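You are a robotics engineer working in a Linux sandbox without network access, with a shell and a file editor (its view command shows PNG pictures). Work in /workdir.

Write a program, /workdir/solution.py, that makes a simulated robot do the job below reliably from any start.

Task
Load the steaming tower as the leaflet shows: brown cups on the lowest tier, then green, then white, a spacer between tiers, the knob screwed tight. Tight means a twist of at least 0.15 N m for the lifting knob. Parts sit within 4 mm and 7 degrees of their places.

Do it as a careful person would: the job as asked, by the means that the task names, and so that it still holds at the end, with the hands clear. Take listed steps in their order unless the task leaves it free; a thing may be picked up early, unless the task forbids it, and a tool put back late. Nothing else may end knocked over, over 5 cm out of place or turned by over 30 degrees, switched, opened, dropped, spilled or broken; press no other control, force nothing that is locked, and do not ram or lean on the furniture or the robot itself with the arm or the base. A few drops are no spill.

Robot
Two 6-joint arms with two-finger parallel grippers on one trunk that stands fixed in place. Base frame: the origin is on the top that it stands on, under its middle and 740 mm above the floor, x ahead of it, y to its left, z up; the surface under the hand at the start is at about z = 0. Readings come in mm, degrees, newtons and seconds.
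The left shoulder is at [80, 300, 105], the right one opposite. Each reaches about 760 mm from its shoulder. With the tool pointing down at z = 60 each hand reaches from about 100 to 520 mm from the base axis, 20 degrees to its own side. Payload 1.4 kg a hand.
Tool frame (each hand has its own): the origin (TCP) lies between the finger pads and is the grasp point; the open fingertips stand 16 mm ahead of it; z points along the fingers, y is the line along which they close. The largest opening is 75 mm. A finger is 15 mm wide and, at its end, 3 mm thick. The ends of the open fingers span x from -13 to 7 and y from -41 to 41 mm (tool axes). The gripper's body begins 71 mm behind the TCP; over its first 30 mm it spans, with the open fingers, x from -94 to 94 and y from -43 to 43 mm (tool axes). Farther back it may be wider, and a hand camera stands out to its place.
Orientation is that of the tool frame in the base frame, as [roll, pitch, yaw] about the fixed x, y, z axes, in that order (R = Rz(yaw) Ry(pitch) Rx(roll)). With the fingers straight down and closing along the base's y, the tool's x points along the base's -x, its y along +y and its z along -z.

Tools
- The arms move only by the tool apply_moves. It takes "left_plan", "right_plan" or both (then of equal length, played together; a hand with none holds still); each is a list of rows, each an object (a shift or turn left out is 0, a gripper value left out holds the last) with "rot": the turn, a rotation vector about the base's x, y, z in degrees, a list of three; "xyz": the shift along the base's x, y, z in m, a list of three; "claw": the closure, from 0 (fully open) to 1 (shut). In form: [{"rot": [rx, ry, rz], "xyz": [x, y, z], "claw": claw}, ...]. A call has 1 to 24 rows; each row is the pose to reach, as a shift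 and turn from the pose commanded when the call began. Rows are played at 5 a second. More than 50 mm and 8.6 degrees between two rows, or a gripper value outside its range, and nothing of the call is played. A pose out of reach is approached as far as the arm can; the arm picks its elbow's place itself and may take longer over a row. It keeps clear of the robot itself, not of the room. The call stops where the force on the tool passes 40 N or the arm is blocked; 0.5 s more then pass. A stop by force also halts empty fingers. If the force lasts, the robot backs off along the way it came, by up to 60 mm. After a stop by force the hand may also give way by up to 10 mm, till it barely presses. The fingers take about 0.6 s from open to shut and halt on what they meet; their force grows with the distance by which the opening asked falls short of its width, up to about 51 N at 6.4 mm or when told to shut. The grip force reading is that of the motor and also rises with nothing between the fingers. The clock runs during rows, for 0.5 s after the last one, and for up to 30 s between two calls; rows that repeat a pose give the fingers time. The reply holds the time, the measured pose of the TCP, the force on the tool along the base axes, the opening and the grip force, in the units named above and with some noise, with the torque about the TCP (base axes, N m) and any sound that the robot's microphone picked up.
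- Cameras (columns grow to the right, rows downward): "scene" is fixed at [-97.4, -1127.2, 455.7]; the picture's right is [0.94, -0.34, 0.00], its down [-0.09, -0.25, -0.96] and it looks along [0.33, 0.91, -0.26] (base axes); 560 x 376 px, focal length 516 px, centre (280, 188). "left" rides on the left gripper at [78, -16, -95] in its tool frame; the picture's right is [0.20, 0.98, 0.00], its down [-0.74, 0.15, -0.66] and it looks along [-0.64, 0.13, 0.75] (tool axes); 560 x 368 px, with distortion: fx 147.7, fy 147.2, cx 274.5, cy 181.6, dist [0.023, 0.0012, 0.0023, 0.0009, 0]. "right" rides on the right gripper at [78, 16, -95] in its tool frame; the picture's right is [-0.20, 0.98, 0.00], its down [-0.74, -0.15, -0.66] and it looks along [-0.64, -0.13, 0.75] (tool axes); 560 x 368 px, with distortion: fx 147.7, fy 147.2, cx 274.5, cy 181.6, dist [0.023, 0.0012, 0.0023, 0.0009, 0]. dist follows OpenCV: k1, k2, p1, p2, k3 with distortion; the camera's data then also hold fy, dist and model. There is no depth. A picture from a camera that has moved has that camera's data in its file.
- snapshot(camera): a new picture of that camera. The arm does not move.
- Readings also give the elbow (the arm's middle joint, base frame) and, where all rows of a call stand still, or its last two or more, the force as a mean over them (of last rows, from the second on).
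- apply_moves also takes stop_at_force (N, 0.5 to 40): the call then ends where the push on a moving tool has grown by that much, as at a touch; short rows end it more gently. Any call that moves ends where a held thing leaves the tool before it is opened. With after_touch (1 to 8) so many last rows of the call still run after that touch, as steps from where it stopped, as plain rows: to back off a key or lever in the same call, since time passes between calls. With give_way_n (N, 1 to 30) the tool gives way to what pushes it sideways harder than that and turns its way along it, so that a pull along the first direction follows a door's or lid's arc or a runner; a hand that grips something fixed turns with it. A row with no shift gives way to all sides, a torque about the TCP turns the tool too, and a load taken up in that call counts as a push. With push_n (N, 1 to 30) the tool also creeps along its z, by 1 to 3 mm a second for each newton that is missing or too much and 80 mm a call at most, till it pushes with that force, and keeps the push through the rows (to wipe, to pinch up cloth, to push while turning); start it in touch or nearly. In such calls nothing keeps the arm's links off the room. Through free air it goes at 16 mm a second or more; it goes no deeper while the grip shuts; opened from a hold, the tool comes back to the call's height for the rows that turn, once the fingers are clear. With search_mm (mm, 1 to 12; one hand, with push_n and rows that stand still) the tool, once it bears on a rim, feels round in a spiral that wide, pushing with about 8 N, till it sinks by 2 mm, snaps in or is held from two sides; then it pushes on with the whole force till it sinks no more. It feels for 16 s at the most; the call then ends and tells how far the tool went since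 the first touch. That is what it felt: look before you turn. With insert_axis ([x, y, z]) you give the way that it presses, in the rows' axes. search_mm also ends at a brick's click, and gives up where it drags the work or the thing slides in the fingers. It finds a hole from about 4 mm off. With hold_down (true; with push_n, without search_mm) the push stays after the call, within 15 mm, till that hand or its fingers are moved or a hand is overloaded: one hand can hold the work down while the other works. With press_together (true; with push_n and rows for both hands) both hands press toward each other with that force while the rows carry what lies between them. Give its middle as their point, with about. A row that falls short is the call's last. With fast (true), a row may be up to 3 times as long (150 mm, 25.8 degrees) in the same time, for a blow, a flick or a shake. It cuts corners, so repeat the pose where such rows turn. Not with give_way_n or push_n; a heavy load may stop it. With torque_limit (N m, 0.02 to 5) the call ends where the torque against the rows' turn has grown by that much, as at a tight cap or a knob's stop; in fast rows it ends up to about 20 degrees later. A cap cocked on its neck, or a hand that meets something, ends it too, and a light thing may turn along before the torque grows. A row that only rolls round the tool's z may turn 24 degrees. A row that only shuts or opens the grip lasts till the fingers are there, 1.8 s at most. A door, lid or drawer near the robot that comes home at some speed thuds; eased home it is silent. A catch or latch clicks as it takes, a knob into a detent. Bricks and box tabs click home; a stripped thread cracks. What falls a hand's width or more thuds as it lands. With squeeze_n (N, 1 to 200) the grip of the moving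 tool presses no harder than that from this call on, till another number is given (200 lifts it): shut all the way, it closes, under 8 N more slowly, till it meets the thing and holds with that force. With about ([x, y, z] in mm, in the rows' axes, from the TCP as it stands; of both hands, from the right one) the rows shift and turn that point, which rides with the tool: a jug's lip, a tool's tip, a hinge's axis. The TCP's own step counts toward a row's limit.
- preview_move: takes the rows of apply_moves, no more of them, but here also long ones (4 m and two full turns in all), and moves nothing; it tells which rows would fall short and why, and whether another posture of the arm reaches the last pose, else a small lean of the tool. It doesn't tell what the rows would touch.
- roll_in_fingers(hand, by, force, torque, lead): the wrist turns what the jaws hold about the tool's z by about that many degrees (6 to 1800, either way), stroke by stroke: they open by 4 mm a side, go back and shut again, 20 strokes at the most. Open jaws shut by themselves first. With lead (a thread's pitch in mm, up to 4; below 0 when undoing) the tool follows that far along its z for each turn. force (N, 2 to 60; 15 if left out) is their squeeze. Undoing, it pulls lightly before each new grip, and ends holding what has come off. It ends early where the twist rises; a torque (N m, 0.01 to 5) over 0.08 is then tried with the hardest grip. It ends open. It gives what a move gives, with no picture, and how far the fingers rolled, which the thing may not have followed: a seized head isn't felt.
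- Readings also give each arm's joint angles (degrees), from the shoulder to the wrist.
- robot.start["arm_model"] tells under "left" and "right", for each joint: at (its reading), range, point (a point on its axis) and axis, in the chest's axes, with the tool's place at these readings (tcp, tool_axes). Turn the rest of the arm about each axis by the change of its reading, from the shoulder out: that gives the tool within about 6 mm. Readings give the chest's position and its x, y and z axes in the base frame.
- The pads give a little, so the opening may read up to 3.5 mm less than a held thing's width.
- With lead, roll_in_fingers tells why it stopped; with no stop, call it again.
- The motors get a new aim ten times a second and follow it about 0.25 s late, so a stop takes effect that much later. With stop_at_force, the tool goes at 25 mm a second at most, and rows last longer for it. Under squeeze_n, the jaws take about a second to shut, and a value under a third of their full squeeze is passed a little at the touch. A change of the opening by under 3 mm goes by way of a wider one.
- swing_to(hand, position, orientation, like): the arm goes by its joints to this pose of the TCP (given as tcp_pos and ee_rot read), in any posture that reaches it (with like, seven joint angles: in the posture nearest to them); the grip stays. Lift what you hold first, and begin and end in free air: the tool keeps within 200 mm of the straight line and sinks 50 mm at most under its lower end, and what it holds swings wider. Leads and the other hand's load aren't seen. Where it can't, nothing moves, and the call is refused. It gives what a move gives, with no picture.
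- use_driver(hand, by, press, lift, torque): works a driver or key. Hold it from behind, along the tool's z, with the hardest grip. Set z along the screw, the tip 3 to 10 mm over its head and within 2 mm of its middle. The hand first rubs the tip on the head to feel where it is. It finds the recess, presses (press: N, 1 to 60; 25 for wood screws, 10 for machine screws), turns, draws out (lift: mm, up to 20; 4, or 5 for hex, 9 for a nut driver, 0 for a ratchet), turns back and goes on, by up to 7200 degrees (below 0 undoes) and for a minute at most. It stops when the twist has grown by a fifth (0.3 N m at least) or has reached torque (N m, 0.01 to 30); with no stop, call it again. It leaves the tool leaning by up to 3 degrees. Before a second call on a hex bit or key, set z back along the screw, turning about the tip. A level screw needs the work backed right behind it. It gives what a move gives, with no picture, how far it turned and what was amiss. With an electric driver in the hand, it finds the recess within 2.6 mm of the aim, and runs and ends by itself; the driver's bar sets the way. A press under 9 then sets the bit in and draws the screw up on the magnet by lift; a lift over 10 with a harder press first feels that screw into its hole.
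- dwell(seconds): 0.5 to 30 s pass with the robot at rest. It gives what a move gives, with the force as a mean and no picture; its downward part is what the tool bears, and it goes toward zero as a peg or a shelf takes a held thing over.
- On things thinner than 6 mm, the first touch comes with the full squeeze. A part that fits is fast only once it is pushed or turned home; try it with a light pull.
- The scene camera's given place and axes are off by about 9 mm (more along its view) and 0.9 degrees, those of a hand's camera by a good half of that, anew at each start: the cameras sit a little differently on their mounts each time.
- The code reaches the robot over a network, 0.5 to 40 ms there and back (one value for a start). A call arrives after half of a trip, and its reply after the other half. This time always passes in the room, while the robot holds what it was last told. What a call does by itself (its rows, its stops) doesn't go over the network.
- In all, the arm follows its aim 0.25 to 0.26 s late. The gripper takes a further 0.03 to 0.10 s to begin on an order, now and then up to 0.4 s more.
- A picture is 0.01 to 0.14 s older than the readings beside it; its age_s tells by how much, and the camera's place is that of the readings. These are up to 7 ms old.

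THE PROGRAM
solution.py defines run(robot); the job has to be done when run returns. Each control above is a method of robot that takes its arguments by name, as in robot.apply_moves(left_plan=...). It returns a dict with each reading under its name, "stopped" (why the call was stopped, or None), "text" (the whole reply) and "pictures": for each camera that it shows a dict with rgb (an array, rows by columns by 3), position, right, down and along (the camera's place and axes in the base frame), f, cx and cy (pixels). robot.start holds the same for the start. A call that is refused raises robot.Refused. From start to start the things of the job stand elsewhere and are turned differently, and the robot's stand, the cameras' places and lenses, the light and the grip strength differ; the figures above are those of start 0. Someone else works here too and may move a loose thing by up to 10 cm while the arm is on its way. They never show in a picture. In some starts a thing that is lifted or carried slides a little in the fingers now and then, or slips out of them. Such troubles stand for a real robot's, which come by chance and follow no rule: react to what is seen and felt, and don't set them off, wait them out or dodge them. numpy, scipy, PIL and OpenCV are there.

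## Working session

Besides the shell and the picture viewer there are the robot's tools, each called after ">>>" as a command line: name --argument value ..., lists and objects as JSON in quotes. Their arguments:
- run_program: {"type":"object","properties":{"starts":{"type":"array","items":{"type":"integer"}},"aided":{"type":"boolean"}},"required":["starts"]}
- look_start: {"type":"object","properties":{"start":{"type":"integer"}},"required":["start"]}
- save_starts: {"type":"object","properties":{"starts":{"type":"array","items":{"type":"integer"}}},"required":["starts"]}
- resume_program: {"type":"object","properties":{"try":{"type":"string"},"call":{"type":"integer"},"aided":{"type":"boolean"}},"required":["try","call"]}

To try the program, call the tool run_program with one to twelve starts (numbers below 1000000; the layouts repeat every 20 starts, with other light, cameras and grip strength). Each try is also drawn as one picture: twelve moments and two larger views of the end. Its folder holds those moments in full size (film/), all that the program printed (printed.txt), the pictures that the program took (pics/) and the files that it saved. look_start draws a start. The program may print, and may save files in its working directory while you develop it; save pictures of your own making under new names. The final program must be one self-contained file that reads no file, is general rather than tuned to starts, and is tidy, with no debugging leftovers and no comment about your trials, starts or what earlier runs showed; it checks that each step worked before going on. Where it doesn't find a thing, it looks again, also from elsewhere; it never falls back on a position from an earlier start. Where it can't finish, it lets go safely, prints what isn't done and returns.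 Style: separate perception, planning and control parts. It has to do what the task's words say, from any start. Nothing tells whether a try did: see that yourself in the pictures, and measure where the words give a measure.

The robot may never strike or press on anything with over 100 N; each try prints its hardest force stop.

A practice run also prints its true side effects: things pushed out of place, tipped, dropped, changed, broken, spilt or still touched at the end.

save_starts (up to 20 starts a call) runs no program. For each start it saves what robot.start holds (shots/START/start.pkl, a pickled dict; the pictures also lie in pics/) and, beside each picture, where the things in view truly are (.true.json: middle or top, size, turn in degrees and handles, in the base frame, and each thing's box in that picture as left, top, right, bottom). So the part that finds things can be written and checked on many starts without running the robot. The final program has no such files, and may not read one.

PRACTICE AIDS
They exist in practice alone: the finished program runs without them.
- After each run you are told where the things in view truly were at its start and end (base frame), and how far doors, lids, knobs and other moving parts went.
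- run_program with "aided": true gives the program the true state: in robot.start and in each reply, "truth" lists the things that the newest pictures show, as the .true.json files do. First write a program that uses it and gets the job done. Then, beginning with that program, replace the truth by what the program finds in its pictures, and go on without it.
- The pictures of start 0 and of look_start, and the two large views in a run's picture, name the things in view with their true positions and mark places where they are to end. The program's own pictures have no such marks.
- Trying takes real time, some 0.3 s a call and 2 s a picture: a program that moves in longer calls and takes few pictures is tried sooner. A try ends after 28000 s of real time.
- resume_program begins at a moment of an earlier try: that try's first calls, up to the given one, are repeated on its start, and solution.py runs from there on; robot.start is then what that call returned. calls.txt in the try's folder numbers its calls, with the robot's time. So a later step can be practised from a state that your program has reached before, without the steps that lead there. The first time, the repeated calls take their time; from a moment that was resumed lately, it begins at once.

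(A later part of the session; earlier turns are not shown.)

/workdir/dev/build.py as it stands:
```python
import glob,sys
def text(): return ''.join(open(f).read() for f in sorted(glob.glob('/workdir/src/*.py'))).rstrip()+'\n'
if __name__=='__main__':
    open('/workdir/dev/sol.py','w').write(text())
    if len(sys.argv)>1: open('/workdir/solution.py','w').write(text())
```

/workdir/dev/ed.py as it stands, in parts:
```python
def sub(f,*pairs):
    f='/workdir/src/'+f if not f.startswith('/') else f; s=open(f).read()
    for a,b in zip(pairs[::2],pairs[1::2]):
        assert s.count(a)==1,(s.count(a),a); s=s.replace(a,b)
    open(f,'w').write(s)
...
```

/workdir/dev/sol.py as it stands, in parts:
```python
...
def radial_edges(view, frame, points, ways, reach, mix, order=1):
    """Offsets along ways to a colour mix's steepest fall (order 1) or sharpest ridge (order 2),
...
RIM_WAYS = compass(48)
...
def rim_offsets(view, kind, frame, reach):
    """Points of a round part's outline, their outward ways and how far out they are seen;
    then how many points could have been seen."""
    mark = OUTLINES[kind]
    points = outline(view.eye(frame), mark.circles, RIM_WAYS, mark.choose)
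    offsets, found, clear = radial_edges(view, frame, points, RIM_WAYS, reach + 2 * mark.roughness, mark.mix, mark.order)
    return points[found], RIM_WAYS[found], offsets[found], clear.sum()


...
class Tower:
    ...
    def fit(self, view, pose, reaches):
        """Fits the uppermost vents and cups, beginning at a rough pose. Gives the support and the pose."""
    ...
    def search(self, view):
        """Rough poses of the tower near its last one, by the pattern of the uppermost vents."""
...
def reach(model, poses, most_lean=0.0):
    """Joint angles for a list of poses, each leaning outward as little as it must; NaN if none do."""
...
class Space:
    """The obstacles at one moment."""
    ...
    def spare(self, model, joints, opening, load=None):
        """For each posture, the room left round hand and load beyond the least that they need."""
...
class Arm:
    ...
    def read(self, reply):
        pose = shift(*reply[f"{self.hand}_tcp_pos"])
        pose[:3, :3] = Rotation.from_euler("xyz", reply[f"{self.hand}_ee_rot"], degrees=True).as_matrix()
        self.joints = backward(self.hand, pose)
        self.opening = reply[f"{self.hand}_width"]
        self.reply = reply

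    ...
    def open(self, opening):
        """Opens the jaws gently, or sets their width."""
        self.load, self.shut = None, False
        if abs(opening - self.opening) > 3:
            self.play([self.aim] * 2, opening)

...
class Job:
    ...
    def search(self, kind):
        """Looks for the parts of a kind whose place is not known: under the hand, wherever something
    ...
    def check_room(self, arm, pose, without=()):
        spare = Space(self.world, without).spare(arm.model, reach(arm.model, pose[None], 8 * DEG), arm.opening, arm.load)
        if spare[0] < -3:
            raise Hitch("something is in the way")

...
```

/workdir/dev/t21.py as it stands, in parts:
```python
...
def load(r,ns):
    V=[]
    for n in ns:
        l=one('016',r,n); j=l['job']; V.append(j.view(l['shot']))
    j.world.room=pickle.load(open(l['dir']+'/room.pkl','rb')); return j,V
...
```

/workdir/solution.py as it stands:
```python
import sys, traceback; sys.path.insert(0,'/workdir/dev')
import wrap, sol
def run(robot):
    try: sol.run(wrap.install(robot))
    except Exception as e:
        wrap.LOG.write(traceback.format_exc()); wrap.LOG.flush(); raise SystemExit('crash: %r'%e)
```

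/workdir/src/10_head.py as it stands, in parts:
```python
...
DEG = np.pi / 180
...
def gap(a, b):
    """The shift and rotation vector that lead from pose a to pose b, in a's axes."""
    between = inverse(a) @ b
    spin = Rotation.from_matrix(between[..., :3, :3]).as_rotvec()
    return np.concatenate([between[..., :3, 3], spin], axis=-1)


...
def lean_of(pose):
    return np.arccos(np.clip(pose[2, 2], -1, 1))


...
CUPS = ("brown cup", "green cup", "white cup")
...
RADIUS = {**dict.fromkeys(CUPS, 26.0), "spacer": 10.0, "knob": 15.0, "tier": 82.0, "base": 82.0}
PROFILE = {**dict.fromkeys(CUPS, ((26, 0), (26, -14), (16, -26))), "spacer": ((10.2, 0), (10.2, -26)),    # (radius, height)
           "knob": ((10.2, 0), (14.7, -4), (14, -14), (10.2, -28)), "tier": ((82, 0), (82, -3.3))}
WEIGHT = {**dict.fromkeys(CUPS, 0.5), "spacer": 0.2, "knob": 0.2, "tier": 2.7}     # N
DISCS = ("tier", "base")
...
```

```bash
cd /workdir; cat src/30_calib.py
```

```text
# ======================================================================================
# Perception: calibration and the map of the table
# ======================================================================================


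@dataclass(eq=False)
class Shot:
    """A picture with the arm's readings; its sightings are kept in the camera's frame."""
    hand: str
    rgb: np.ndarray
    joints: np.ndarray
    lag: np.ndarray
    opening: float
    sightings: list = field(default_factory=list)


def adjoint(pose):
    """Takes a twist from the frame that a pose describes to the frame that it is given in."""
    turned = pose[:3, :3]
    return np.block([[turned, np.cross(pose[:3, 3], turned.T).T], [np.zeros((3, 3)), turned]])


def group(kinds, places, quality, radius):
    """For each sighting, the best sighting of its kind nearby."""
    leaders, leader_of = [], np.zeros(len(kinds), int)
    for k in np.argsort(quality)[::-1]:
        near = [j for j in leaders if kinds[j] == kinds[k] and norm(places[j] - places[k]) < radius]
        leader_of[k] = min(near, key=lambda j: norm(places[j] - places[k]), default=k)
        leaders += [] if near else [k]
    return leader_of


SHOT_SPREAD = np.array([0.5, 0.5, 0.5, 0.15 * DEG, 0.15 * DEG, 0.15 * DEG])


def bundle(models, shots, radius, settled):
    """Fits both arm models so that all sightings agree on level parts that stand on the table.

    Sightings within the radius count as one part. Until the models have settled, each arm
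    keeps its own parts, and a disc may be a tier or the base."""
    seen = [(n, sighting) for n, shot in enumerate(shots) for sighting in shot.sightings]
    joints, lags = (np.array([getattr(shot, name) for shot in shots]) for name in ("joints", "lag"))
    arm_of = [list(models).index(shot.hand) for shot in shots]

    def cameras(nudge=0.0):
        return np.array([m.camera(joints, lags, nudge) for m in models.values()])[arm_of, range(len(shots))]

    poses = cameras()[[n for n, _ in seen]] @ np.array([s.pose for _, s in seen])
    is_disc = np.array([s.kind in DISCS for _, s in seen])
    kinds = [(s.kind, settled or arm_of[n]) for n, s in seen]
    nearness = [-norm(s.pose[:3, 3]) for _, s in seen]
    leaders, part_of = np.unique(group(kinds, poses[:, :2, 3], nearness, radius), return_inverse=True)
    parts = np.array([[*poses[k, :3, 3], yaw_of(poses[k])] for k in leaders])
    between = (FACE["tier"] + FACE["base"]) / 2
    disc_height = np.where(parts[:, 2] > between, FACE["base"], FACE["tier"]) if settled else between
    heights = np.where(is_disc[leaders], disc_height, FACE[CUPS[0]])
    firmness = np.where(is_disc[leaders] & (not settled), 8.0, np.where(is_disc[leaders], 0.2, 0.6)) ** -2.0

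    count = len(ArmModel.SPREAD)
    first_shot = count * len(models)
    first_part = first_shot + 6 * len(shots)
    wobble = np.zeros((len(shots), 6))
    for tolerance in (400, 100, 30, 15):
        normal = np.diag(np.r_[np.zeros(first_shot), np.tile(SHOT_SPREAD ** -2.0, len(shots)),
                               np.outer(firmness, [0, 0, 1, 0]).ravel() + 1e-6])
        slope = np.r_[np.zeros(first_shot), (wobble / SHOT_SPREAD ** 2).ravel(),
                      np.outer(firmness * (parts[:, 2] - heights), [0, 0, 1, 0]).ravel()]
        for k, model in enumerate(models.values()):
            own = np.s_[k * count:(k + 1) * count]
            normal[own, own] = model.certainty
            slope[own] = model.certainty @ (model.errors - model.expected)
        camera = cameras()
        effect = np.stack([gap(camera, cameras(1e-5 * unit)) / 1e-5 for unit in np.eye(count)], axis=-1)
        for (n, sighting), p in zip(seen, part_of):
            pose = camera[n] @ twist(wobble[n]) @ sighting.pose
            spin = wrap(parts[p, 3] - yaw_of(pose), QUARTER) * (sighting.kind in DISCS)
            miss = gap(upright(parts[p], parts[p, 2], yaw_of(pose) + spin), pose)
            by_camera = adjoint(inverse(sighting.pose))
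            by_part = np.zeros((6, 4))
            by_part[:3, :3], by_part[5, 3] = -pose[:3, :3].T, -(sighting.kind in DISCS)
            jacobian = np.c_[by_camera @ effect[n], by_camera, by_part]
            weight = sighting.information / (1 + miss @ sighting.information @ miss / tolerance)
            columns = np.r_[count * arm_of[n] + np.arange(count), first_shot + 6 * n + np.arange(6),
                            first_part + 4 * p + np.arange(4)]
            normal[np.ix_(columns, columns)] += jacobian.T @ weight @ jacobian
            slope[columns] += jacobian.T @ weight @ miss
        step = -np.linalg.solve(normal, slope)
        for model, change in zip(models.values(), step[:first_shot].reshape(-1, count)):
            model.errors += change
        wobble += step[first_shot:first_part].reshape(-1, 6)
        parts += step[first_part:].reshape(-1, 4)


# Straight stretches of the fingers' outline as the left camera sees it, for shut jaws.
FINGER_EDGES = np.array([
    [[7.8, -22.7, -52.3], [8.0, -9.9, -22.9]], [[8.0, -9.9, -22.9], [2.2, -1.1, 14.4]],
    [[-3.7, 0.0, 12.2], [-16.4, 0.0, -1.2]], [[-16.4, 0.0, -1.2], [-46.1, -2.1, -33.4]],
    [[8.1, 11.4, -29.9], [6.7, 22.5, -52.4]], [[2.6, 1.3, 14.3], [8.1, 11.4, -29.9]],
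    [[-18.4, 0.0, 0.3], [-5.1, 0.1, 15.4]], [[-44.8, 1.8, -29.0], [-18.4, 0.0, 0.3]]])


def fit_mount(model, lens, shots):
    """Finds how the camera sits on the hand from the open fingers' outline in its pictures."""
    grey = np.mean([shot.rgb.mean(2) for shot in shots], axis=0)
    ends = FINGER_EDGES + np.outer(np.repeat([-1, 1], 4), [0, shots[0].opening / 2, 0])[:, None]
    share = np.linspace(0.1, 0.9, 9)[:, None, None]
    points = (ends[:, 0] * (1 - share) + ends[:, 1] * share) * [1, -SIDE[model.hand], 1]
    spread, errors = model.SPREAD[-6:], model.errors[-6:].copy()

    def pixels(errors):
        return lens.pixels(carry(inverse(MOUNT[model.hand] @ twist(errors)), points))

    for reach in (8, 4, 2):
        guess = pixels(errors)
        along = guess[-1] - guess[0]
        outward = along[:, ::-1] * [-1, 1] * SIDE[model.hand] / norm(along)[:, None]
        steps = np.arange(-reach, reach, 0.1)
        lines = guess + steps[:, None, None, None] * outward
        levels = ndimage.map_coordinates(grey, [lines[..., 1], lines[..., 0]])
        rise = ndimage.gaussian_filter1d(levels, 6, axis=0, order=1, mode="nearest")
        edge = guess + steps[(rise / (levels + 60)).argmax(0)][..., None] * outward
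        fit = least_squares(lambda e: np.r_[((pixels(e) - edge) * outward).sum(2).ravel() / 0.5,
                                            (e - model.errors[-6:]) / spread],
                            errors, loss="cauchy", x_scale=spread)
        errors = fit.x
    model.expected[-6:] = model.errors[-6:] = errors
    model.certainty[-6:, -6:] += inverse(inverse(fit.jac.T @ fit.jac) + np.diag((0.1 * spread) ** 2))


def calibrate(models, shots):
    if any(shot.sightings for shot in shots):
        for radius, settled in ((0, False), (30, False), (40, True), (15, True)):
            bundle(models, shots, radius, settled)


class Room:
    """What stands fixed on and round the table: all space that no look at bare table went through."""

    CELL, CORNER, SHAPE = 8.0, np.array([-120.0, -880.0, 4.0]), (112, 221, 44)

    def __init__(self):
        self.unknown = np.ones(self.SHAPE, bool)
        self.cells = np.moveaxis(np.indices(self.SHAPE, np.float32), 0, -1) * self.CELL + self.CORNER
        self.distance = None

    def carve(self, view, parts):
        """Clears the space between the camera and the table or a known part."""
        clear = bare(cv2.blur(view.image, (3, 3))).astype(np.uint8)
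        for part in parts:
            view.paint(clear, part.pose, part.corners(5))
        clear = cv2.morphologyEx(clear, cv2.MORPH_OPEN, np.ones((5, 5))) * (view.image[..., 3] > 0)
        cells, eye = self.cells[self.unknown], view.camera[:3, 3]
        column, row = view.pixels(np.eye(4), cells).T
        passed = ndimage.map_coordinates(clear, [row, column], order=0) > 0
        self.unknown[self.unknown] = ~(passed & (eye[2] - cells[:, 2] > 0.35 * norm(cells - eye)))

    def finish(self):
        """Things stand on the table, so a column is empty above its lowest clear cell; what
        could not be seen from behind is taken to lean back as a leaflet does."""
        solid = np.logical_and.accumulate(self.unknown, axis=2)
        ceiling = 30 + 2.5 * self.CELL * ndimage.distance_transform_edt(solid[..., 0])
        for hand in SIDE:
            swept = norm(self.cells[..., 0, :2] - shoulder(hand)[:2]) < 360
            ceiling[swept] = np.minimum(ceiling[swept], 120)
        solid &= self.cells[..., 2] < ceiling[..., None]
        self.distance = (ndimage.distance_transform_edt(~solid) - 0.5) * self.CELL

    def clearance(self, points):
        index = np.moveaxis((points - self.CORNER) / self.CELL, -1, 0)
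        return ndimage.map_coordinates(self.distance, index, order=1, mode="nearest")

    def is_open(self, points):
        """Whether points are over open table, clear of fixed things and of the robot's feet."""
        feet = [norm(points[..., :2] - (40, 300 * side)) < 105 for side in (-1, 1)] + [norm(points[..., :2]) < 70]
        return (self.clearance(points * [1, 1, 0]) > 4) & (points[..., 0] > 35) & ~np.any(feet, axis=0)


@dataclass(eq=False)
class Part:
    kind: str
    pose: np.ndarray
    votes: int = 1
    seen_from: float = np.inf
    seen_along: np.ndarray = 0.0

    def cylinders(self):
        """Its solid shape as (radius, top) over the face."""
        return {"tier": ((82, 0), (HUB_RADIUS, HUB_TOP)),
                "base": ((82, 0), (HUB_RADIUS, COLLAR_TOP), (6.5, POST_TOP), (3, STUD_TOP)),
                }.get(self.kind, ((RADIUS[self.kind], 0),))

    def corners(self, margin=0.0, depth=None):
        """Corners of convex pieces that enclose it, down to its foot or to a depth under its face."""
        bottom = -(depth or FACE[self.kind])
        return [np.vstack([(radius + margin) * compass(16) + [0, 0, z] for z in (bottom, top)])
                for radius, top in self.cylinders()]

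    def windows(self):
        """Corners of the openings through which it lets the camera see."""
        return [hole + (HOLE_RADIUS - 1.5) * compass(16) - [0, 0, 1.5] for hole in HOLES if self.kind == "tier"]


SEAT_TOLERANCE = 5.0    # includes the camera's error


class Tower:
    """The base, and what has been put on it, with poses in the base disc's frame."""

    def __init__(self, pose):
        self.pose = pose
        self.stack = []
        self.tight = False
        self.play = 0.0     # the post's turn against the pose, which follows the uppermost disc

    def parts(self):
        return [Part("base", self.pose)] + [Part(part.kind, self.pose @ part.pose) for part in self.stack]

    def deck(self):
        """The pose of the uppermost disc."""
        return [np.eye(4), *(part.pose for part in self.stack if part.kind == "tier")][-1]

    def floor(self, point):
        """The height of the uppermost disc, or else of the table, under a point."""
        deck = (self.pose @ self.deck())[:3, 3]
        return deck[2] * (norm((point - deck)[:2]) < RADIUS["tier"])

    def column(self):
        """The height up to which the post is filled."""
        return max([part.pose[2, 3] + part.cylinders()[-1][1] for part in self.stack
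                    if part.kind in ("spacer", "tier")], default=COLLAR_TOP)

    def seats(self, kind):
        """Where the next part of a kind may go."""
        if kind not in CUPS:
            return [shift(z=self.column() + FACE[kind]) @ turn(Z, self.play)]
        seats = [self.deck() @ upright(hole, SEATED_RIM) for hole in HOLES]
        return [seat for seat in seats if all(norm(gap(seat, part.pose)[:3]) > 20 for part in self.stack)]

    def on_deck(self):
        return [part for part in self.stack if part.kind != "tier" and part.pose[2, 3] > self.deck()[2, 3]]

    def deck_view(self, view, pose):
        """The view with all masked that stands on the uppermost disc."""
        view = view.copy()
        for part in self.on_deck():
            view.hide(pose @ part.pose, part.corners(-1, depth=SEATED_RIM if part.kind in CUPS else None), 0)
        return view

    def fit(self, view, pose, reaches):
        """Fits the uppermost vents and cups, beginning at a rough pose. Gives the support and the pose."""
        deck_view, deck = self.deck_view(view, pose), self.deck()
        cups = [part for part in self.on_deck() if part.kind in CUPS[:2]]
        sway = 0.04 * (deck[2, 3] > 0 and 0 < len(self.on_deck()) < 4)      # a tier tips under a one-sided load
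        for reach in reaches:
            marks = [vent_offsets(deck_view, pose @ deck, reach)]
            for cup in cups:
                place = (inverse(deck) @ cup.pose)[:3, 3]
                points, ways, offsets, visible = rim_offsets(view, cup.kind, pose @ deck @ shift(*place), reach)
                marks.append(((points + place)[::4], ways[::4], offsets[::4], visible / 4))
            points, ways, offsets, visible = (np.concatenate(list(map(np.atleast_1d, m))) for m in zip(*marks))
            if len(points) < 12:
                return 0, pose
            frame, _, agree = adjust(view, pose @ deck, points, ways, offsets, (40, 40, 0.5, sway, sway, 0.2))
            pose = frame @ inverse(deck)
        return agree.sum() * (agree.sum() >= max(14, 0.5 * visible.sum())), pose

    def search(self, view):
        """Rough poses of the tower near its last one, by the pattern of the uppermost vents."""
        step, half = 1.0, 215
        rgb, seen = view.sample(self.pose @ self.deck(), grid(half, step))
        spots = hollowness(np.log(brightness(rgb) + 0.06), 1.6 / step)[0] * ndimage.minimum_filter(seen, 7)
        spots = ndimage.gaussian_filter(ndimage.maximum_filter(np.clip(spots / 0.04, 0.2, 1), 3), 1)
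        edge, best = 75, []
        for yaw in np.arange(-45, 45, 1.5) * DEG:
            corners = (carry(turn(Z, yaw), VENTS)[:, :2] + edge).round().astype(int)
            size = 2 * (half - edge) + 1
            score = sum(spots[y:y + size, x:x + size] for x, y in corners)
            row, column = np.unravel_index(score.argmax(), score.shape)
            best.append((score.max(), (column + edge - half, row + edge - half), yaw))
        return [self.pose @ self.deck() @ upright(xy, yaw=yaw) @ inverse(self.deck())
                for _, xy, yaw in sorted(best)[:-4:-1]]

    def track(self, view, widely=True):
        """Updates the tower's pose from a view; tells whether it was found."""
        support, pose = self.fit(view, self.pose, (5, 4, 2, 1.5))
        if not support and widely:
            support, pose = max((self.fit(view, pose, (3, 3, 1.5)) for pose in self.search(view)), key=lambda fit: fit[0])
        if support:
            slack = TIER_PLAY * (self.deck()[2, 3] > 0)
            self.play = np.clip(self.play - wrap(yaw_of(pose) - yaw_of(self.pose)), -slack, slack)
            self.pose = upright((pose @ self.deck())[:2, 3], FACE["base"], yaw_of(pose))
        return support

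    def misfit(self, view, kind, seat):
        """How far off a seat a part is seen; inf if none can be made out there."""
        pose = self.pose @ seat
        if norm(view.eye(pose)) > 290 or kind == "spacer":      # steel on steel shows too faintly
            return np.inf
        if kind in CUPS:
            fits = [cup for cup in find_cups(view, pose, 30) if cup.kind == kind]
        elif kind == "tier":
            fits = [fit_disc(view, kind, pose)]
        else:
            fits = [fit_round(view, kind, pose, (1, 1, 8, 0, 0, 0), (4, 3, 2))]
        least, steepest = (0.35, 9 * DEG) if kind == "tier" else (0.65, 12 * DEG)
        offsets = [gap(pose, fit.pose)[:3] for fit in fits if fit and fit.share > least and lean_of(fit.pose) < steepest]
        # A cup's distance is seen less exactly than its direction, and it cannot lie under its seat.
        sight, doubt = -view.eye(pose) / norm(view.eye(pose)), (-3, 12) if kind in CUPS else (0, 0)
        return min((norm(offset - sight * np.clip(offset @ sight, *doubt)) for offset in offsets), default=np.inf)

    def bears(self, view, kind, seat):
        return self.misfit(view, kind, seat) < SEAT_TOLERANCE + THREAD_LENGTH * (kind == "knob")

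    def admit(self, views, kind):
        """Notes parts that are seen on free seats."""
        enough = 1 if kind in CUPS[:2] else 2
        self.stack += [Part(kind, seat) for seat in self.seats(kind)
                       if sum(self.bears(view, kind, seat) for view in views) >= enough]


def find_landmarks(view):
    """Cups and discs in the camera's frame, found without trusting the camera's pose."""
    centre = carry(view.camera, np.array([0, 0, 120.0]))
    found = find_cups(view, upright(centre, FACE[CUPS[0]]), 380) + find_discs(view, upright(centre, 11), 420)
    return [Sighting(s.kind, inverse(view.camera) @ s.pose, s.information, s.share) for s in found]


def refit(view, kind, pose, slack):
    """The exact pose of a part near a pose; that pose itself if the part cannot be made out."""
    fit = fit_disc(view, kind, pose) if kind in DISCS else fit_round(view, kind, pose, slack, (4, 2))
    return fit.pose if fit and fit.share > (0.35 if kind in DISCS else 0.55) else pose


def find_parts(view, kinds, centre, half):
    """Sightings of parts that stand on the table round a place."""
    found = []
    if set(kinds) & set(CUPS):
        found += find_cups(view, upright(centre, FACE[CUPS[0]]), half)
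    if "spacer" in kinds:
        found += find_spacers(view, upright(centre, FACE["spacer"]), half)
    if "knob" in kinds:
        found += find_knobs(view, upright(centre, FACE["knob"]), half)
    if set(kinds) & set(DISCS):
        for disc in find_discs(view, upright(centre, 11), half + 80, scales=(1.0,)):
            disc.kind = min(DISCS, key=lambda kind: abs(FACE[kind] - disc.pose[2, 3]))
            found.append(disc)
    eye, parts = view.camera[:3, 3], []
    for sighting in found:
        ray = sighting.pose[:3, 3] - eye
        stretch = (FACE[sighting.kind] - eye[2]) / ray[2]
        standing = abs(stretch - 1) < 0.07 and lean_of(sighting.pose) < (5 if sighting.kind in DISCS else 15) * DEG
        if sighting.kind in kinds and standing and -ray[2] > 0.35 * norm(ray):
            yaw = yaw_of(sighting.pose) if sighting.kind in DISCS else 0.0
            parts.append(Part(sighting.kind, upright(eye + stretch * ray, FACE[sighting.kind], yaw),
                              seen_from=norm(ray) ** 2 / -ray[2], seen_along=ray / norm(ray)))
    return parts


class World:
    """The loose parts that have been seen on the table, the tower and the room."""

    COUNT = {**dict.fromkeys(CUPS, 4), "spacer": 2, "tier": 2, "knob": 1, "base": 1}

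    def __init__(self):
        self.candidates = []
        self.tower = None
        self.room = Room()

    def chart(self, views):
        """Maps everything from a first set of views; tells whether the tower is in them."""
        for view in views:
            self.update(view)
        for base in self.sure("base"):
            self.tower = Tower(base.pose)
            self.candidates = [part for kind in self.COUNT for part in self.loose(kind)]
            for view in views:
                self.room.carve(view, self.parts())
            self.room.finish()
        return self.tower is not None

    def missing(self, kind):
        """How many of a kind are not yet on the tower."""
        return self.COUNT[kind] - sum(part.kind == kind for part in (self.tower.parts() if self.tower else []))

    def loose(self, kind):
        ranked = sorted((part for part in self.candidates if part.kind == kind), key=lambda part: part.votes)
        return ranked[::-1][:self.missing(kind)]

    def sure(self, kind):
        """The loose parts that have been seen from more than one side."""
        return [part for part in self.loose(kind) if part.votes > 1]

    def lacks(self, kind):
        return len(self.sure(kind)) < self.missing(kind)

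    def parts(self):
        return [part for kind in self.COUNT for part in self.loose(kind)] + self.tower.parts()

    def masked(self, view, sought):
        """The view with the known parts masked that may be mistaken for the sought kind."""
        view, tints = view.copy(), tint(view.image)
        for kind in {"brown cup": CUPS[::2], "green cup": [sought], "knob": []}.get(sought, self.COUNT):
            mask = np.zeros(tints.shape[:2], np.uint8)
            for part in self.sure(kind) + self.tower.parts():
                if part.kind == kind:
                    mask |= view.cover(part.pose, part.corners(2) if kind in DISCS else [shell(kind)], part.windows())
            own = np.any([likeness(tints, *colour) > 0.15 for colour in COLOURS.get(kind, [GREY])], axis=0)
            view.image[ndimage.binary_dilation(own & ndimage.binary_dilation(mask, iterations=3)), 3] = 0
        return view

    def forget(self, part):
        self.candidates = [other for other in self.candidates if other is not part]

    def forget_unsure(self, kind):
        self.candidates = [part for part in self.candidates if part.kind != kind or part.votes > 1]

    def doubt(self, part):
        part.votes //= 3
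        if not part.votes:
            self.forget(part)

    def update(self, view):
        """Notes the parts in a view, and forgets those whose place is bare. Gives the parts seen."""
        if self.tower:
            self.tower.track(view, widely=norm(view.eye(self.tower.pose)[:2]) < 250)
            view = view.copy()
            for part in self.tower.parts():
                view.hide(part.pose, part.corners())
        centre = carry(view.camera, np.array([0, 0, 120.0]))
        seen = []
        for new in find_parts(view, [kind for kind in self.COUNT if self.missing(kind)], centre, 330):
            near = [part for part in self.candidates if part.kind == new.kind
                    and norm(part.pose[:2, 3] - new.pose[:2, 3]) < max(RADIUS[part.kind], 14)]
            part = max(near, key=lambda part: part.votes, default=new)
            self.candidates = [other for other in self.candidates if other not in near] + [part]
            part.votes += bool(part.votes > 1 or norm(part.seen_along - new.seen_along) > 0.3)
            if new.seen_from < 1.3 * part.seen_from or norm(part.pose[:2, 3] - new.pose[:2, 3]) > new.seen_from / 80:
                part.pose, part.seen_from = new.pose, new.seen_from
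            seen.append(part)
        for part in self.candidates:
            ring = {"spacer": 9, "knob": 9, "tier": 22, "base": 22}.get(part.kind, 10)
            rgb, visible = view.sample(part.pose, np.array([ring * compass(16), ring / 2 * compass(16)]))
            gone = part not in seen and (bare(rgb) & visible).mean() > 0.9 and norm(view.eye(part.pose)) < 380
            hub = part.kind == "spacer" and any(norm((part.pose - tier.pose)[:2, 3]) < 22 for tier in self.sure("tier"))
            if gone or hub:
                self.forget(part)
        return seen
```

```bash
cd /workdir; cat src/35_fallen.py; cat dev/dry.py; awk 'length>120{print FILENAME": "FNR": "length}' src/*.py
```

```text
# ======================================================================================
# Perception: parts that have fallen over
# ======================================================================================

PORTRAIT_STEP, PORTRAIT_ANGLE, PORTRAIT_DISTANCE = 0.1, 5 * DEG, 150.0     # the step is in radii of the part
RESTS = {**dict.fromkeys(CUPS, (0, 50, 90, 180)), "spacer": (0, 90), "knob": (90, 180)}    # leans in degrees


def middle_of(kind, pose):
    return carry(pose, np.array([0, 0, -FACE[kind] / 2]))


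def facing(point, way):
    """A frame at a point whose z axis runs along a way."""
    return shift(*point) @ turn(Z, np.arctan2(way[1], way[0])) @ turn(Y, np.arctan2(norm(way[:2]), way[2]))


@functools.cache
def portraits(kind):
    """How a part looks as its axis is turned ever farther from the eye, toward x.

    Gives points as complex numbers, and for each angle their labels (as in COLOURS) and
    their weights, which are negative round the part."""
    points = grid(1.4, PORTRAIT_STEP) * RADIUS[kind]
    regions = [shell(kind), 23.5 * compass(24) - [0, 0, 1], 12.5 * compass(24) - [0, 0, 1.5]][:len(COLOURS[kind])]
    labels, weights = [], []
    for angle in np.arange(0, np.pi + 1e-6, PORTRAIT_ANGLE):
        outside = []
        for region in regions if angle < 82 * DEG else regions[:1]:
            corners = carry(turn(Y, angle) @ shift(z=FACE[kind] / 2), region)
            sides = ConvexHull(corners[:, :2] / (1 - corners[:, 2:] / PORTRAIT_DISTANCE)).equations
            outside.append((points[..., :2] @ sides[:, :2].T + sides[:, 2]).max(-1).ravel())
        body, halo = np.clip(0.5 - outside[0] / 2, 0, 1), np.clip(2 - abs(outside[0] - 3) / 2, 0, 1)
        labels.append((np.array(outside)[1:] < 0).sum(0))
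        body *= 1 + 2 * (labels[-1] == 2)
        weights.append(body / body.sum() - halo / halo.sum())
    return (points @ [1, 1j, 0]).ravel(), np.array(labels), np.array(weights)


def colour_evidence(view, kind, frame, points):
    """How well points have each of a part's colours, and which of them can be seen."""
    rgb, seen = view.sample(frame, points)
    layers = np.array([np.clip(1.8 * likeness(tint(rgb), *colour) - 0.3, 0, 1) for colour in COLOURS[kind]])
    return layers * (kind != "knob" or brightness(rgb) < 0.7), seen


class Glimpse:
    """The piece of a view round a point, against which poses of a part are tried."""

    HALF = 70

    def __init__(self, view, kind, point):
        way = view.camera[:3, 3] - point
        self.kind, self.frame, self.distance = kind, facing(point, way), norm(way)
        layers, seen = colour_evidence(view, kind, self.frame, grid(self.HALF, 1))
        self.evidence = np.where(seen, layers, 0.4)

    def scores(self, middles, axes):
        """1 for a perfect likeness, about 0 for none."""
        points, labels, weights = portraits(self.kind)
        middles, axes = carry(inverse(self.frame), middles), axes @ self.frame[:3, :3]
        angle = (np.arccos(np.clip(axes[:, 2], -1, 1)) / PORTRAIT_ANGLE).round().astype(int)
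        places = (middles @ [1, 1j, 0])[:, None] + np.outer(np.exp(1j * np.angle(axes @ [1, 1j, 0])), points)
        places /= 1 - middles[:, 2:] / self.distance
        rows, columns = (np.clip(c + self.HALF + 0.5, 0, 2 * self.HALF).astype(int) for c in (places.imag, places.real))
        return (weights[angle] * self.evidence[labels[angle], rows, columns]).sum(1)


def rest_height(kind, axes):
    """How high a part's middle is over its lowest point."""
    radii, heights = np.array(PROFILE[kind]).T
    return (np.outer(norm(axes[:, :2]), radii) - np.outer(axes[:, 2], heights + FACE[kind] / 2)).max(1)


def laid_down(kind, middles, axes, floor):
    """The nearest middles and axes with which a part rests on a level floor."""
    leans = np.array(RESTS[kind]) * DEG
    leans = leans[abs(np.arccos(axes[:, 2:]) - leans).argmin(1)] + 1e-6
    axes = np.c_[axes[:, :2] * (np.sin(leans) / norm(axes[:, :2]))[:, None], np.cos(leans)]
    return np.c_[middles[:, :2], floor + rest_height(kind, axes)], axes


def fit_fallen(views, kind, point, tower):
    """The pose near a point that best explains some views, and its score."""
    random, fits, count = np.random.default_rng(0), [], 170 * len(views)
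    for resting in (True, False):
        middles, axes = np.array([point]), np.full((1, 3), 1e-6)
        for spreads in ((9, 6, 4, 3), (3, 2, 1.5, 1, 0.7, 0.5)):
            glimpses = [Glimpse(view, kind, middles[0]) for view in views]
            for spread in spreads:
                parents, steps = np.arange(count) % len(axes), random.normal(0, spread, (2, count, 3))
                middles = np.vstack([middles, middles[parents] + steps[0]])
                axes = np.vstack([axes, axes[parents] + steps[1] / 10])
                axes /= norm(axes)[:, None]
                if resting:
                    middles, axes = laid_down(kind, middles, axes, tower.floor(point))
                middles[:, 2] = np.maximum(middles[:, 2], rest_height(kind, axes))
                scores = np.mean([glimpse.scores(middles, axes) for glimpse in glimpses], axis=0)
                best = np.argsort(-scores)[:count // 10]
                middles, axes = middles[best], axes[best]
        fits.append((facing(middles[0], axes[0]) @ shift(z=FACE[kind] / 2), scores.max() * (1 if resting else 0.85)))
    return max(fits, key=lambda fit: fit[1])


def find_stains(view, kind, world):
    """Places on the table or the tower that have a part's colours and size, with their scores."""
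    under = carry(view.camera, np.array([0, 0, 120.0]))
    step, radius, stains = 3.0, RADIUS[kind], []
    for frame, half in ((upright(under), 330), (world.tower.pose @ world.tower.deck(), 110)):
        frame, points = frame @ shift(z=0.8 * radius), grid(half, step)
        layers, seen = colour_evidence(view, kind, frame, points)
        stain = layers[[colour != GREY or kind not in CUPS[:2] for colour in COLOURS[kind]]].max(0) * seen
        score = ring_mean(stain, step, 0, 0.8 * radius) - ring_mean(stain, step, 1.8 * radius, 2.2 * radius)
        score *= world.room.is_open(carry(frame, points))
        stains += [(carry(frame, points[at]), score[at]) for at in peaks(score, 0.25, 15)[:3]]
    return stains


def find_crooked(views, kind, tower):
    """Poses of unknown cups on the uppermost disc on which two views agree."""
    frame = tower.pose @ tower.deck() @ shift(z=SEATED_RIM + 5)
    cups = [[cup.pose for cup in find_cups(view, frame, 100) if cup.kind == kind] for view in views]
    return [one for these, those in itertools.combinations(cups, 2) for one, other in itertools.product(these, those)
            if norm((one - other)[:3, 3]) < 6 and lean_of(inverse(one) @ other) < 14 * DEG
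            and one[2, 3] > tower.floor(one[:3, 3]) > 0
            and all(norm((one - part.pose)[:3, 3]) > 15 for part in tower.parts())]


def find_fallen(views, kind, world):
    """Poses of unknown parts that lie anyhow on the table or the tower, the likeliest first."""
    fits = [(pose, 1) for pose in find_crooked(views, kind, world.tower)]
    views = [world.masked(view, kind) for view in views]
    if kind == "tier":
        fits += [(disc.pose, disc.share) for view in views for height in (15, 40)
                 for disc in find_discs(view, upright(view.camera[:2, 3], height), 400)]
    else:
        stains = [stain for view in views for stain in find_stains(view, kind, world)]
        leaders = group([kind] * len(stains), [place for place, _ in stains], [score for _, score in stains], 18)
        fits += [fit_fallen(views, kind, stains[k][0], world.tower) for k in set(leaders)]
    return [pose for pose, score in sorted(fits, key=lambda fit: -fit[1])
            if score > 0.43 and world.room.is_open(middle_of(kind, pose)[None])[0]]
"""Dry run: planning + control code with a kinematic fake robot and stubbed perception."""
import sys,pickle,time,traceback,sol
from sol import *
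np.set_printoptions(precision=1,suppress=True,linewidth=220)
class Fake:
    class Refused(Exception): pass
    def __init__(s):
        s.q={h:backward(h,lookout(h,*PARK)@turn(Y,-0.05)) for h in SIDE}; s.cmd={h:forward(h,s.q[h]) for h in SIDE}; s.w={h:75. for h in SIDE}; s.t=0; s.n=0; s.turned=0
        s.start=s.reply(); s.start['pictures']={h:dict(f=147.7,cx=274.5,cy=181.6) for h in SIDE}
    def reply(s,stop=None):
        r=dict(stopped=stop,text='',time_s=s.t); s.n+=1
        for h in SIDE:
            T=forward(h,s.q[h]); r[h+'_tcp_pos']=T[:3,3]; r[h+'_ee_rot']=Rotation.from_matrix(T[:3,:3]).as_euler('xyz',degrees=True); r[h+'_width']=s.w[h]; r[h+'_torque']=[0,0,0.8*(s.turned>6.5*2*np.pi)]
        return r
    def swing_to(s,hand,position,orientation):
        T=shift(*position); T[:3,:3]=Rotation.from_euler('xyz',orientation,degrees=True).as_matrix(); s.go(hand,T); s.t+=1; return s.reply()
    def go(s,h,T):
        s.cmd[h]=T; aim=backward(h,T); a=s.job.arms[h]; m,half=a.band(aim); m=m-a.bias; half=half-a.drag; s.q[h]=np.clip(s.q[h],aim-m-half,aim-m+half)
    def apply_moves(s,left_plan=None,right_plan=None,**o):
        h='left' if left_plan else 'right'; rows=left_plan or right_plan; T0=s.cmd[h]; assert len(rows)<=24
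        for r in rows:
            T=T0.copy(); T[:3,3]+=np.array(r.get('xyz',[0,0,0]))*1000; T[:3,:3]=Rotation.from_rotvec(r.get('rot',[0,0,0]),degrees=True).as_matrix()@T0[:3,:3]
            g=gap(s.cmd[h],T); assert norm(g[:3])<50 and norm(g[3:])<8.6*DEG; s.go(h,T); s.t+=.2
            if 'claw' in r: s.w[h]=75*(1-r['claw']) or GRIPS[s.kind].width-.5
            if s.kind=='knob' and s.w[h]<30: s.turned+=norm(g[3:])
        s.t+=.5; return s.reply()
class V:
    def __getattr__(s,n): return lambda *a,**k:None
Job.look=lambda s,a:V(); World.update=lambda s,v:[setattr(p,"votes",p.votes+(p.seen_from==np.inf)) or p for p in s.candidates]; Tower.misfit=lambda *a:1; Tower.tight=False; Tower.track=lambda *a,**k:20
sol.refit=lambda v,k,p,*a:p
Tower.play=0.0
sol.measure_hold=lambda v,l,t,*a:l.pose
W=pickle.load(open(sys.argv[3] if len(sys.argv)>3 else 't9.pkl','rb'))
for name,(w,M) in list(W.items())[int(sys.argv[1]):int(sys.argv[2])]:
    R=Fake(); t0=time.time()
    def survey(job):
        R.job=job; job.world=w; job.models=M
        for h in SIDE: job.arms[h].model=M[h]
    add=getattr(Job,'add0',Job.add); Job.add0=add; Job.survey=survey
    def add2(job,kind): R.kind=kind; R.t0=R.t; return add(job,kind)
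    Job.add=add2
    for p in w.candidates: p.seen_along=0.
    try: run(R)
    except Exception: traceback.print_exc(limit=-4)
    print(name,len(w.tower.stack),'sim %.0f knob %.0f calls %d cpu %.0f'%(R.t,R.t-R.t0,R.n,time.time()-t0),flush=True)
src/10_head.py: 100: 124
src/20_view.py: 216: 121
src/30_calib.py: 288: 122
src/30_calib.py: 307: 121
src/60_job.py: 185: 121
```

```bash
cd /workdir/dev; python - <<'E'
from ed import *
sub('10_head.py','''PROFILE = {**dict.fromkeys(CUPS, ((26, 0), (26, -14), (16, -26))), "spacer": ((10.2, 0), (10.2, -26)),    # (radius, height)
           "knob": ((10.2, 0), (14.7, -4), (14, -14), (10.2, -28)), "tier": ((82, 0), (82, -3.3))}
''','''PROFILE = {**dict.fromkeys(CUPS, ((26, 0), (26, -14), (16, -26))),      # (radius, height)
           "spacer": ((10.2, 0), (10.2, -26)),
           "knob": ((10.2, 0), (14.7, -4), (14, -14), (10.2, -28)),
           "tier": ((82, 0), (82, -3.3))}
''')
sub('20_view.py','''    offsets, found, clear = radial_edges(view, frame, points, RIM_WAYS, reach + 2 * mark.roughness, mark.mix, mark.order)
''','''    offsets, found, clear = radial_edges(view, frame, points, RIM_WAYS, reach + 2 * mark.roughness,
                                         mark.mix, mark.order)
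''')
sub('30_calib.py','''            support, pose = max((self.fit(view, pose, (3, 3, 1.5)) for pose in self.search(view)), key=lambda fit: fit[0])
''','''            fits = [self.fit(view, rough, (3, 3, 1.5)) for rough in self.search(view)]
            support, pose = max(fits, key=lambda fit: fit[0])
''','''        offsets = [gap(pose, fit.pose)[:3] for fit in fits if fit and fit.share > least and lean_of(fit.pose) < steepest]
''','''        offsets = [gap(pose, fit.pose)[:3] for fit in fits
                   if fit and fit.share > least and lean_of(fit.pose) < steepest]
''')
sub('60_job.py','''        spare = Space(self.world, without).spare(arm.model, reach(arm.model, pose[None], 8 * DEG), arm.opening, arm.load)
        if spare[0] < -3:
''','''        joints = reach(arm.model, pose[None], 8 * DEG)
        if Space(self.world, without).spare(arm.model, joints, arm.opening, arm.load)[0] < -3:
''')
E
python build.py; cat > unused.py <<'E'
import ast,collections,re
src=open('sol.py').read(); t=ast.parse(src)
uses=collections.Counter()
for n in ast.walk(t):
    if isinstance(n,ast.Name) and isinstance(n.ctx,ast.Load): uses[n.id]+=1
    if isinstance(n,ast.Attribute) and isinstance(n.ctx,ast.Load): uses[n.attr]+=1
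for n in ast.walk(t):
    if isinstance(n,(ast.FunctionDef,ast.ClassDef)) and not uses[n.name] and not n.name.startswith('__'): print('def',n.name)
    if isinstance(n,ast.Name) and isinstance(n.ctx,ast.Store) and not uses[n.id] and n.id!='_': print('name',n.id,n.lineno)
    if isinstance(n,ast.Attribute) and isinstance(n.ctx,ast.Store) and not uses[n.attr]: print('attr',n.attr,n.lineno)
    if isinstance(n,(ast.Import,ast.ImportFrom)):
        for a in n.names:
            if not uses[a.asname or a.name]: print('import',a.name)
    if isinstance(n,ast.FunctionDef):
        loads={m.id for m in ast.walk(n) if isinstance(m,ast.Name) and isinstance(m.ctx,ast.Load)}
        for a in n.args.args:
            if a.arg not in loads and a.arg!='self': print('arg',n.name,a.arg)
        for m in ast.walk(n):
            if isinstance(m,ast.Name) and isinstance(m.ctx,ast.Store) and m.id not in loads and m.id!='_': print('local',n.name,m.id)
E
python unused.py; awk 'length>120{print FNR": "length}' sol.py; timeout 500 python dry.py 11 14 w20.pkl
```

```text
def run
The tower is loaded and its knob is tight.
111 17 sim 800 knob 389 calls 452 cpu 48
The tower is loaded and its knob is tight.
112 17 sim 950 knob 377 calls 523 cpu 76
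The tower is loaded and its knob is tight.
113 17 sim 811 knob 372 calls 450 cpu 50
```

```bash
cd /workdir/dev; python build.py x; cp sol.py build_022.py; python - <<'E'
import pickle
from sol import *
np.set_printoptions(precision=0,suppress=True)
W=pickle.load(open('w20.pkl','rb'))
for n,(w,M) in W.items(): print(n,w.tower.pose[:2,3],end='; ')
E
grep -h "^\[[0-9 ]*\] tower" ../runs/02[01]*/log.txt ../runs/019*/log.txt | cut -c1-40 | tr '\n' ';'
sed -e 's/^    R=Fake(); t0=time.time()/    R=Fake(); t0=time.time(); rng=np.random.default_rng(int(name)+int(sys.argv[4])); old=w.tower.pose; w.tower.pose=shift(5000)@old; sp=Space(w); w.tower.pose=old\n    for _ in range(500):\n        d=compass(1,rng.uniform(0,7))[0]*rng.uniform(60,100)\n        if elbow_room(sp,(old[:3,3]+d)[None])[0]>90: w.tower.pose=shift(*d)@old@turn(Z,rng.uniform(-.3,.3)); break\n    print(name,old[:2,3],w.tower.pose[:2,3])/' dry.py > dry2.py; (nohup nice -n 19 sh -c "python dry2.py 0 15 w20.pkl 0; python dry2.py 16 20 w20.pkl 0" > dry2.out 2>&1 &)
```

```text
100 [234.  52.]; 101 [ 308. -152.]; 102 [ 211. -157.]; 103 [323. -54.]; 104 [331. -53.]; 105 [330. 152.]; 106 [184. 142.]; 107 [ 348. -164.]; 108 [285. 146.]; 109 [300. 139.]; 110 [248. -50.]; 111 [301.   4.]; 112 [363. 215.]; 113 [239.  44.]; 114 [321.  43.]; 115 [ 311. -153.]; 116 [308. -47.]; 117 [313. -48.]; 118 [338. -54.]; 119 [228. -56.]; [58 84] tower [235.   51.2  19.3   0.   ;[58 84] tower [ 335.  -162.5   19.3    0;[58 83] tower [ 211.2 -156.8   19.3    0;[58 84] tower [322.4 -54.   19.3   0.   ;[58 85] tower [331.1 -52.7  19.3   0.   ;[58 84] tower [329.2 152.   19.3   0.   ;[58 83] tower [183.7 142.1  19.3   0.   ;[58 85] tower [ 347.9 -163.8   19.3    0;[58 83] tower [284.4 145.8  19.3   0.   ;[58 83] tower [299.9 139.2  19.3   0.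   ;[58 85] tower [247.5 -50.7  19.3   0.   ;[58 83] tower [300.2   5.2  19.3   0.   ;[58 84] tower [ 307.4 -151.9   19.3    0;[58 85] tower [ 347.6 -163.5   19.3    0;[58 83] tower [284.4 145.8  19.3   0.   ;[58 84] tower [313.7 149.8  19.3   0.   ;[58 84] tower [186.4  87.2  19.3   0.   ;[58 83] tower [321.5  43.7  19.3   0.   ;[58 83] tower [ 311.  -152.1   19.3    0;[58 84] tower [308.2 -47.4  19.3   0.   ;[58 83] tower [313.7 -48.2  19.3   0.   ;[58 85] tower [338.  -54.2  19.3   0.   ;[58 84] tower [229.1 -56.5  19.3   0.   ;[58 85] tower [234.5  50.5  19.3   0.   ;[58 85] tower [300.  138.9  19.3   0.   ;[58 84] tower [247.4 -50.9  19.3   0.   ;[58 83] tower [300.5   4.8  19.3   0.   ;[58 84] tower [314.1 149.8  19.3   0.   ;[58 83] tower [239.   43.8  19.3   0.   ;[58 84] tower [321.3  43.6  19.3   0.   ;[58 84] tower [ 310.5 -152.4   19.3    0;[58 83] tower [307.7 -46.9  19.3   0.   ;[58 83] tower [314.  -48.4  19.3   0.   ;[58 84] tower [337.7 -54.5  19.3   0.   ;[58 85] tower [228.7 -56.3  19.3   0.   ;
```

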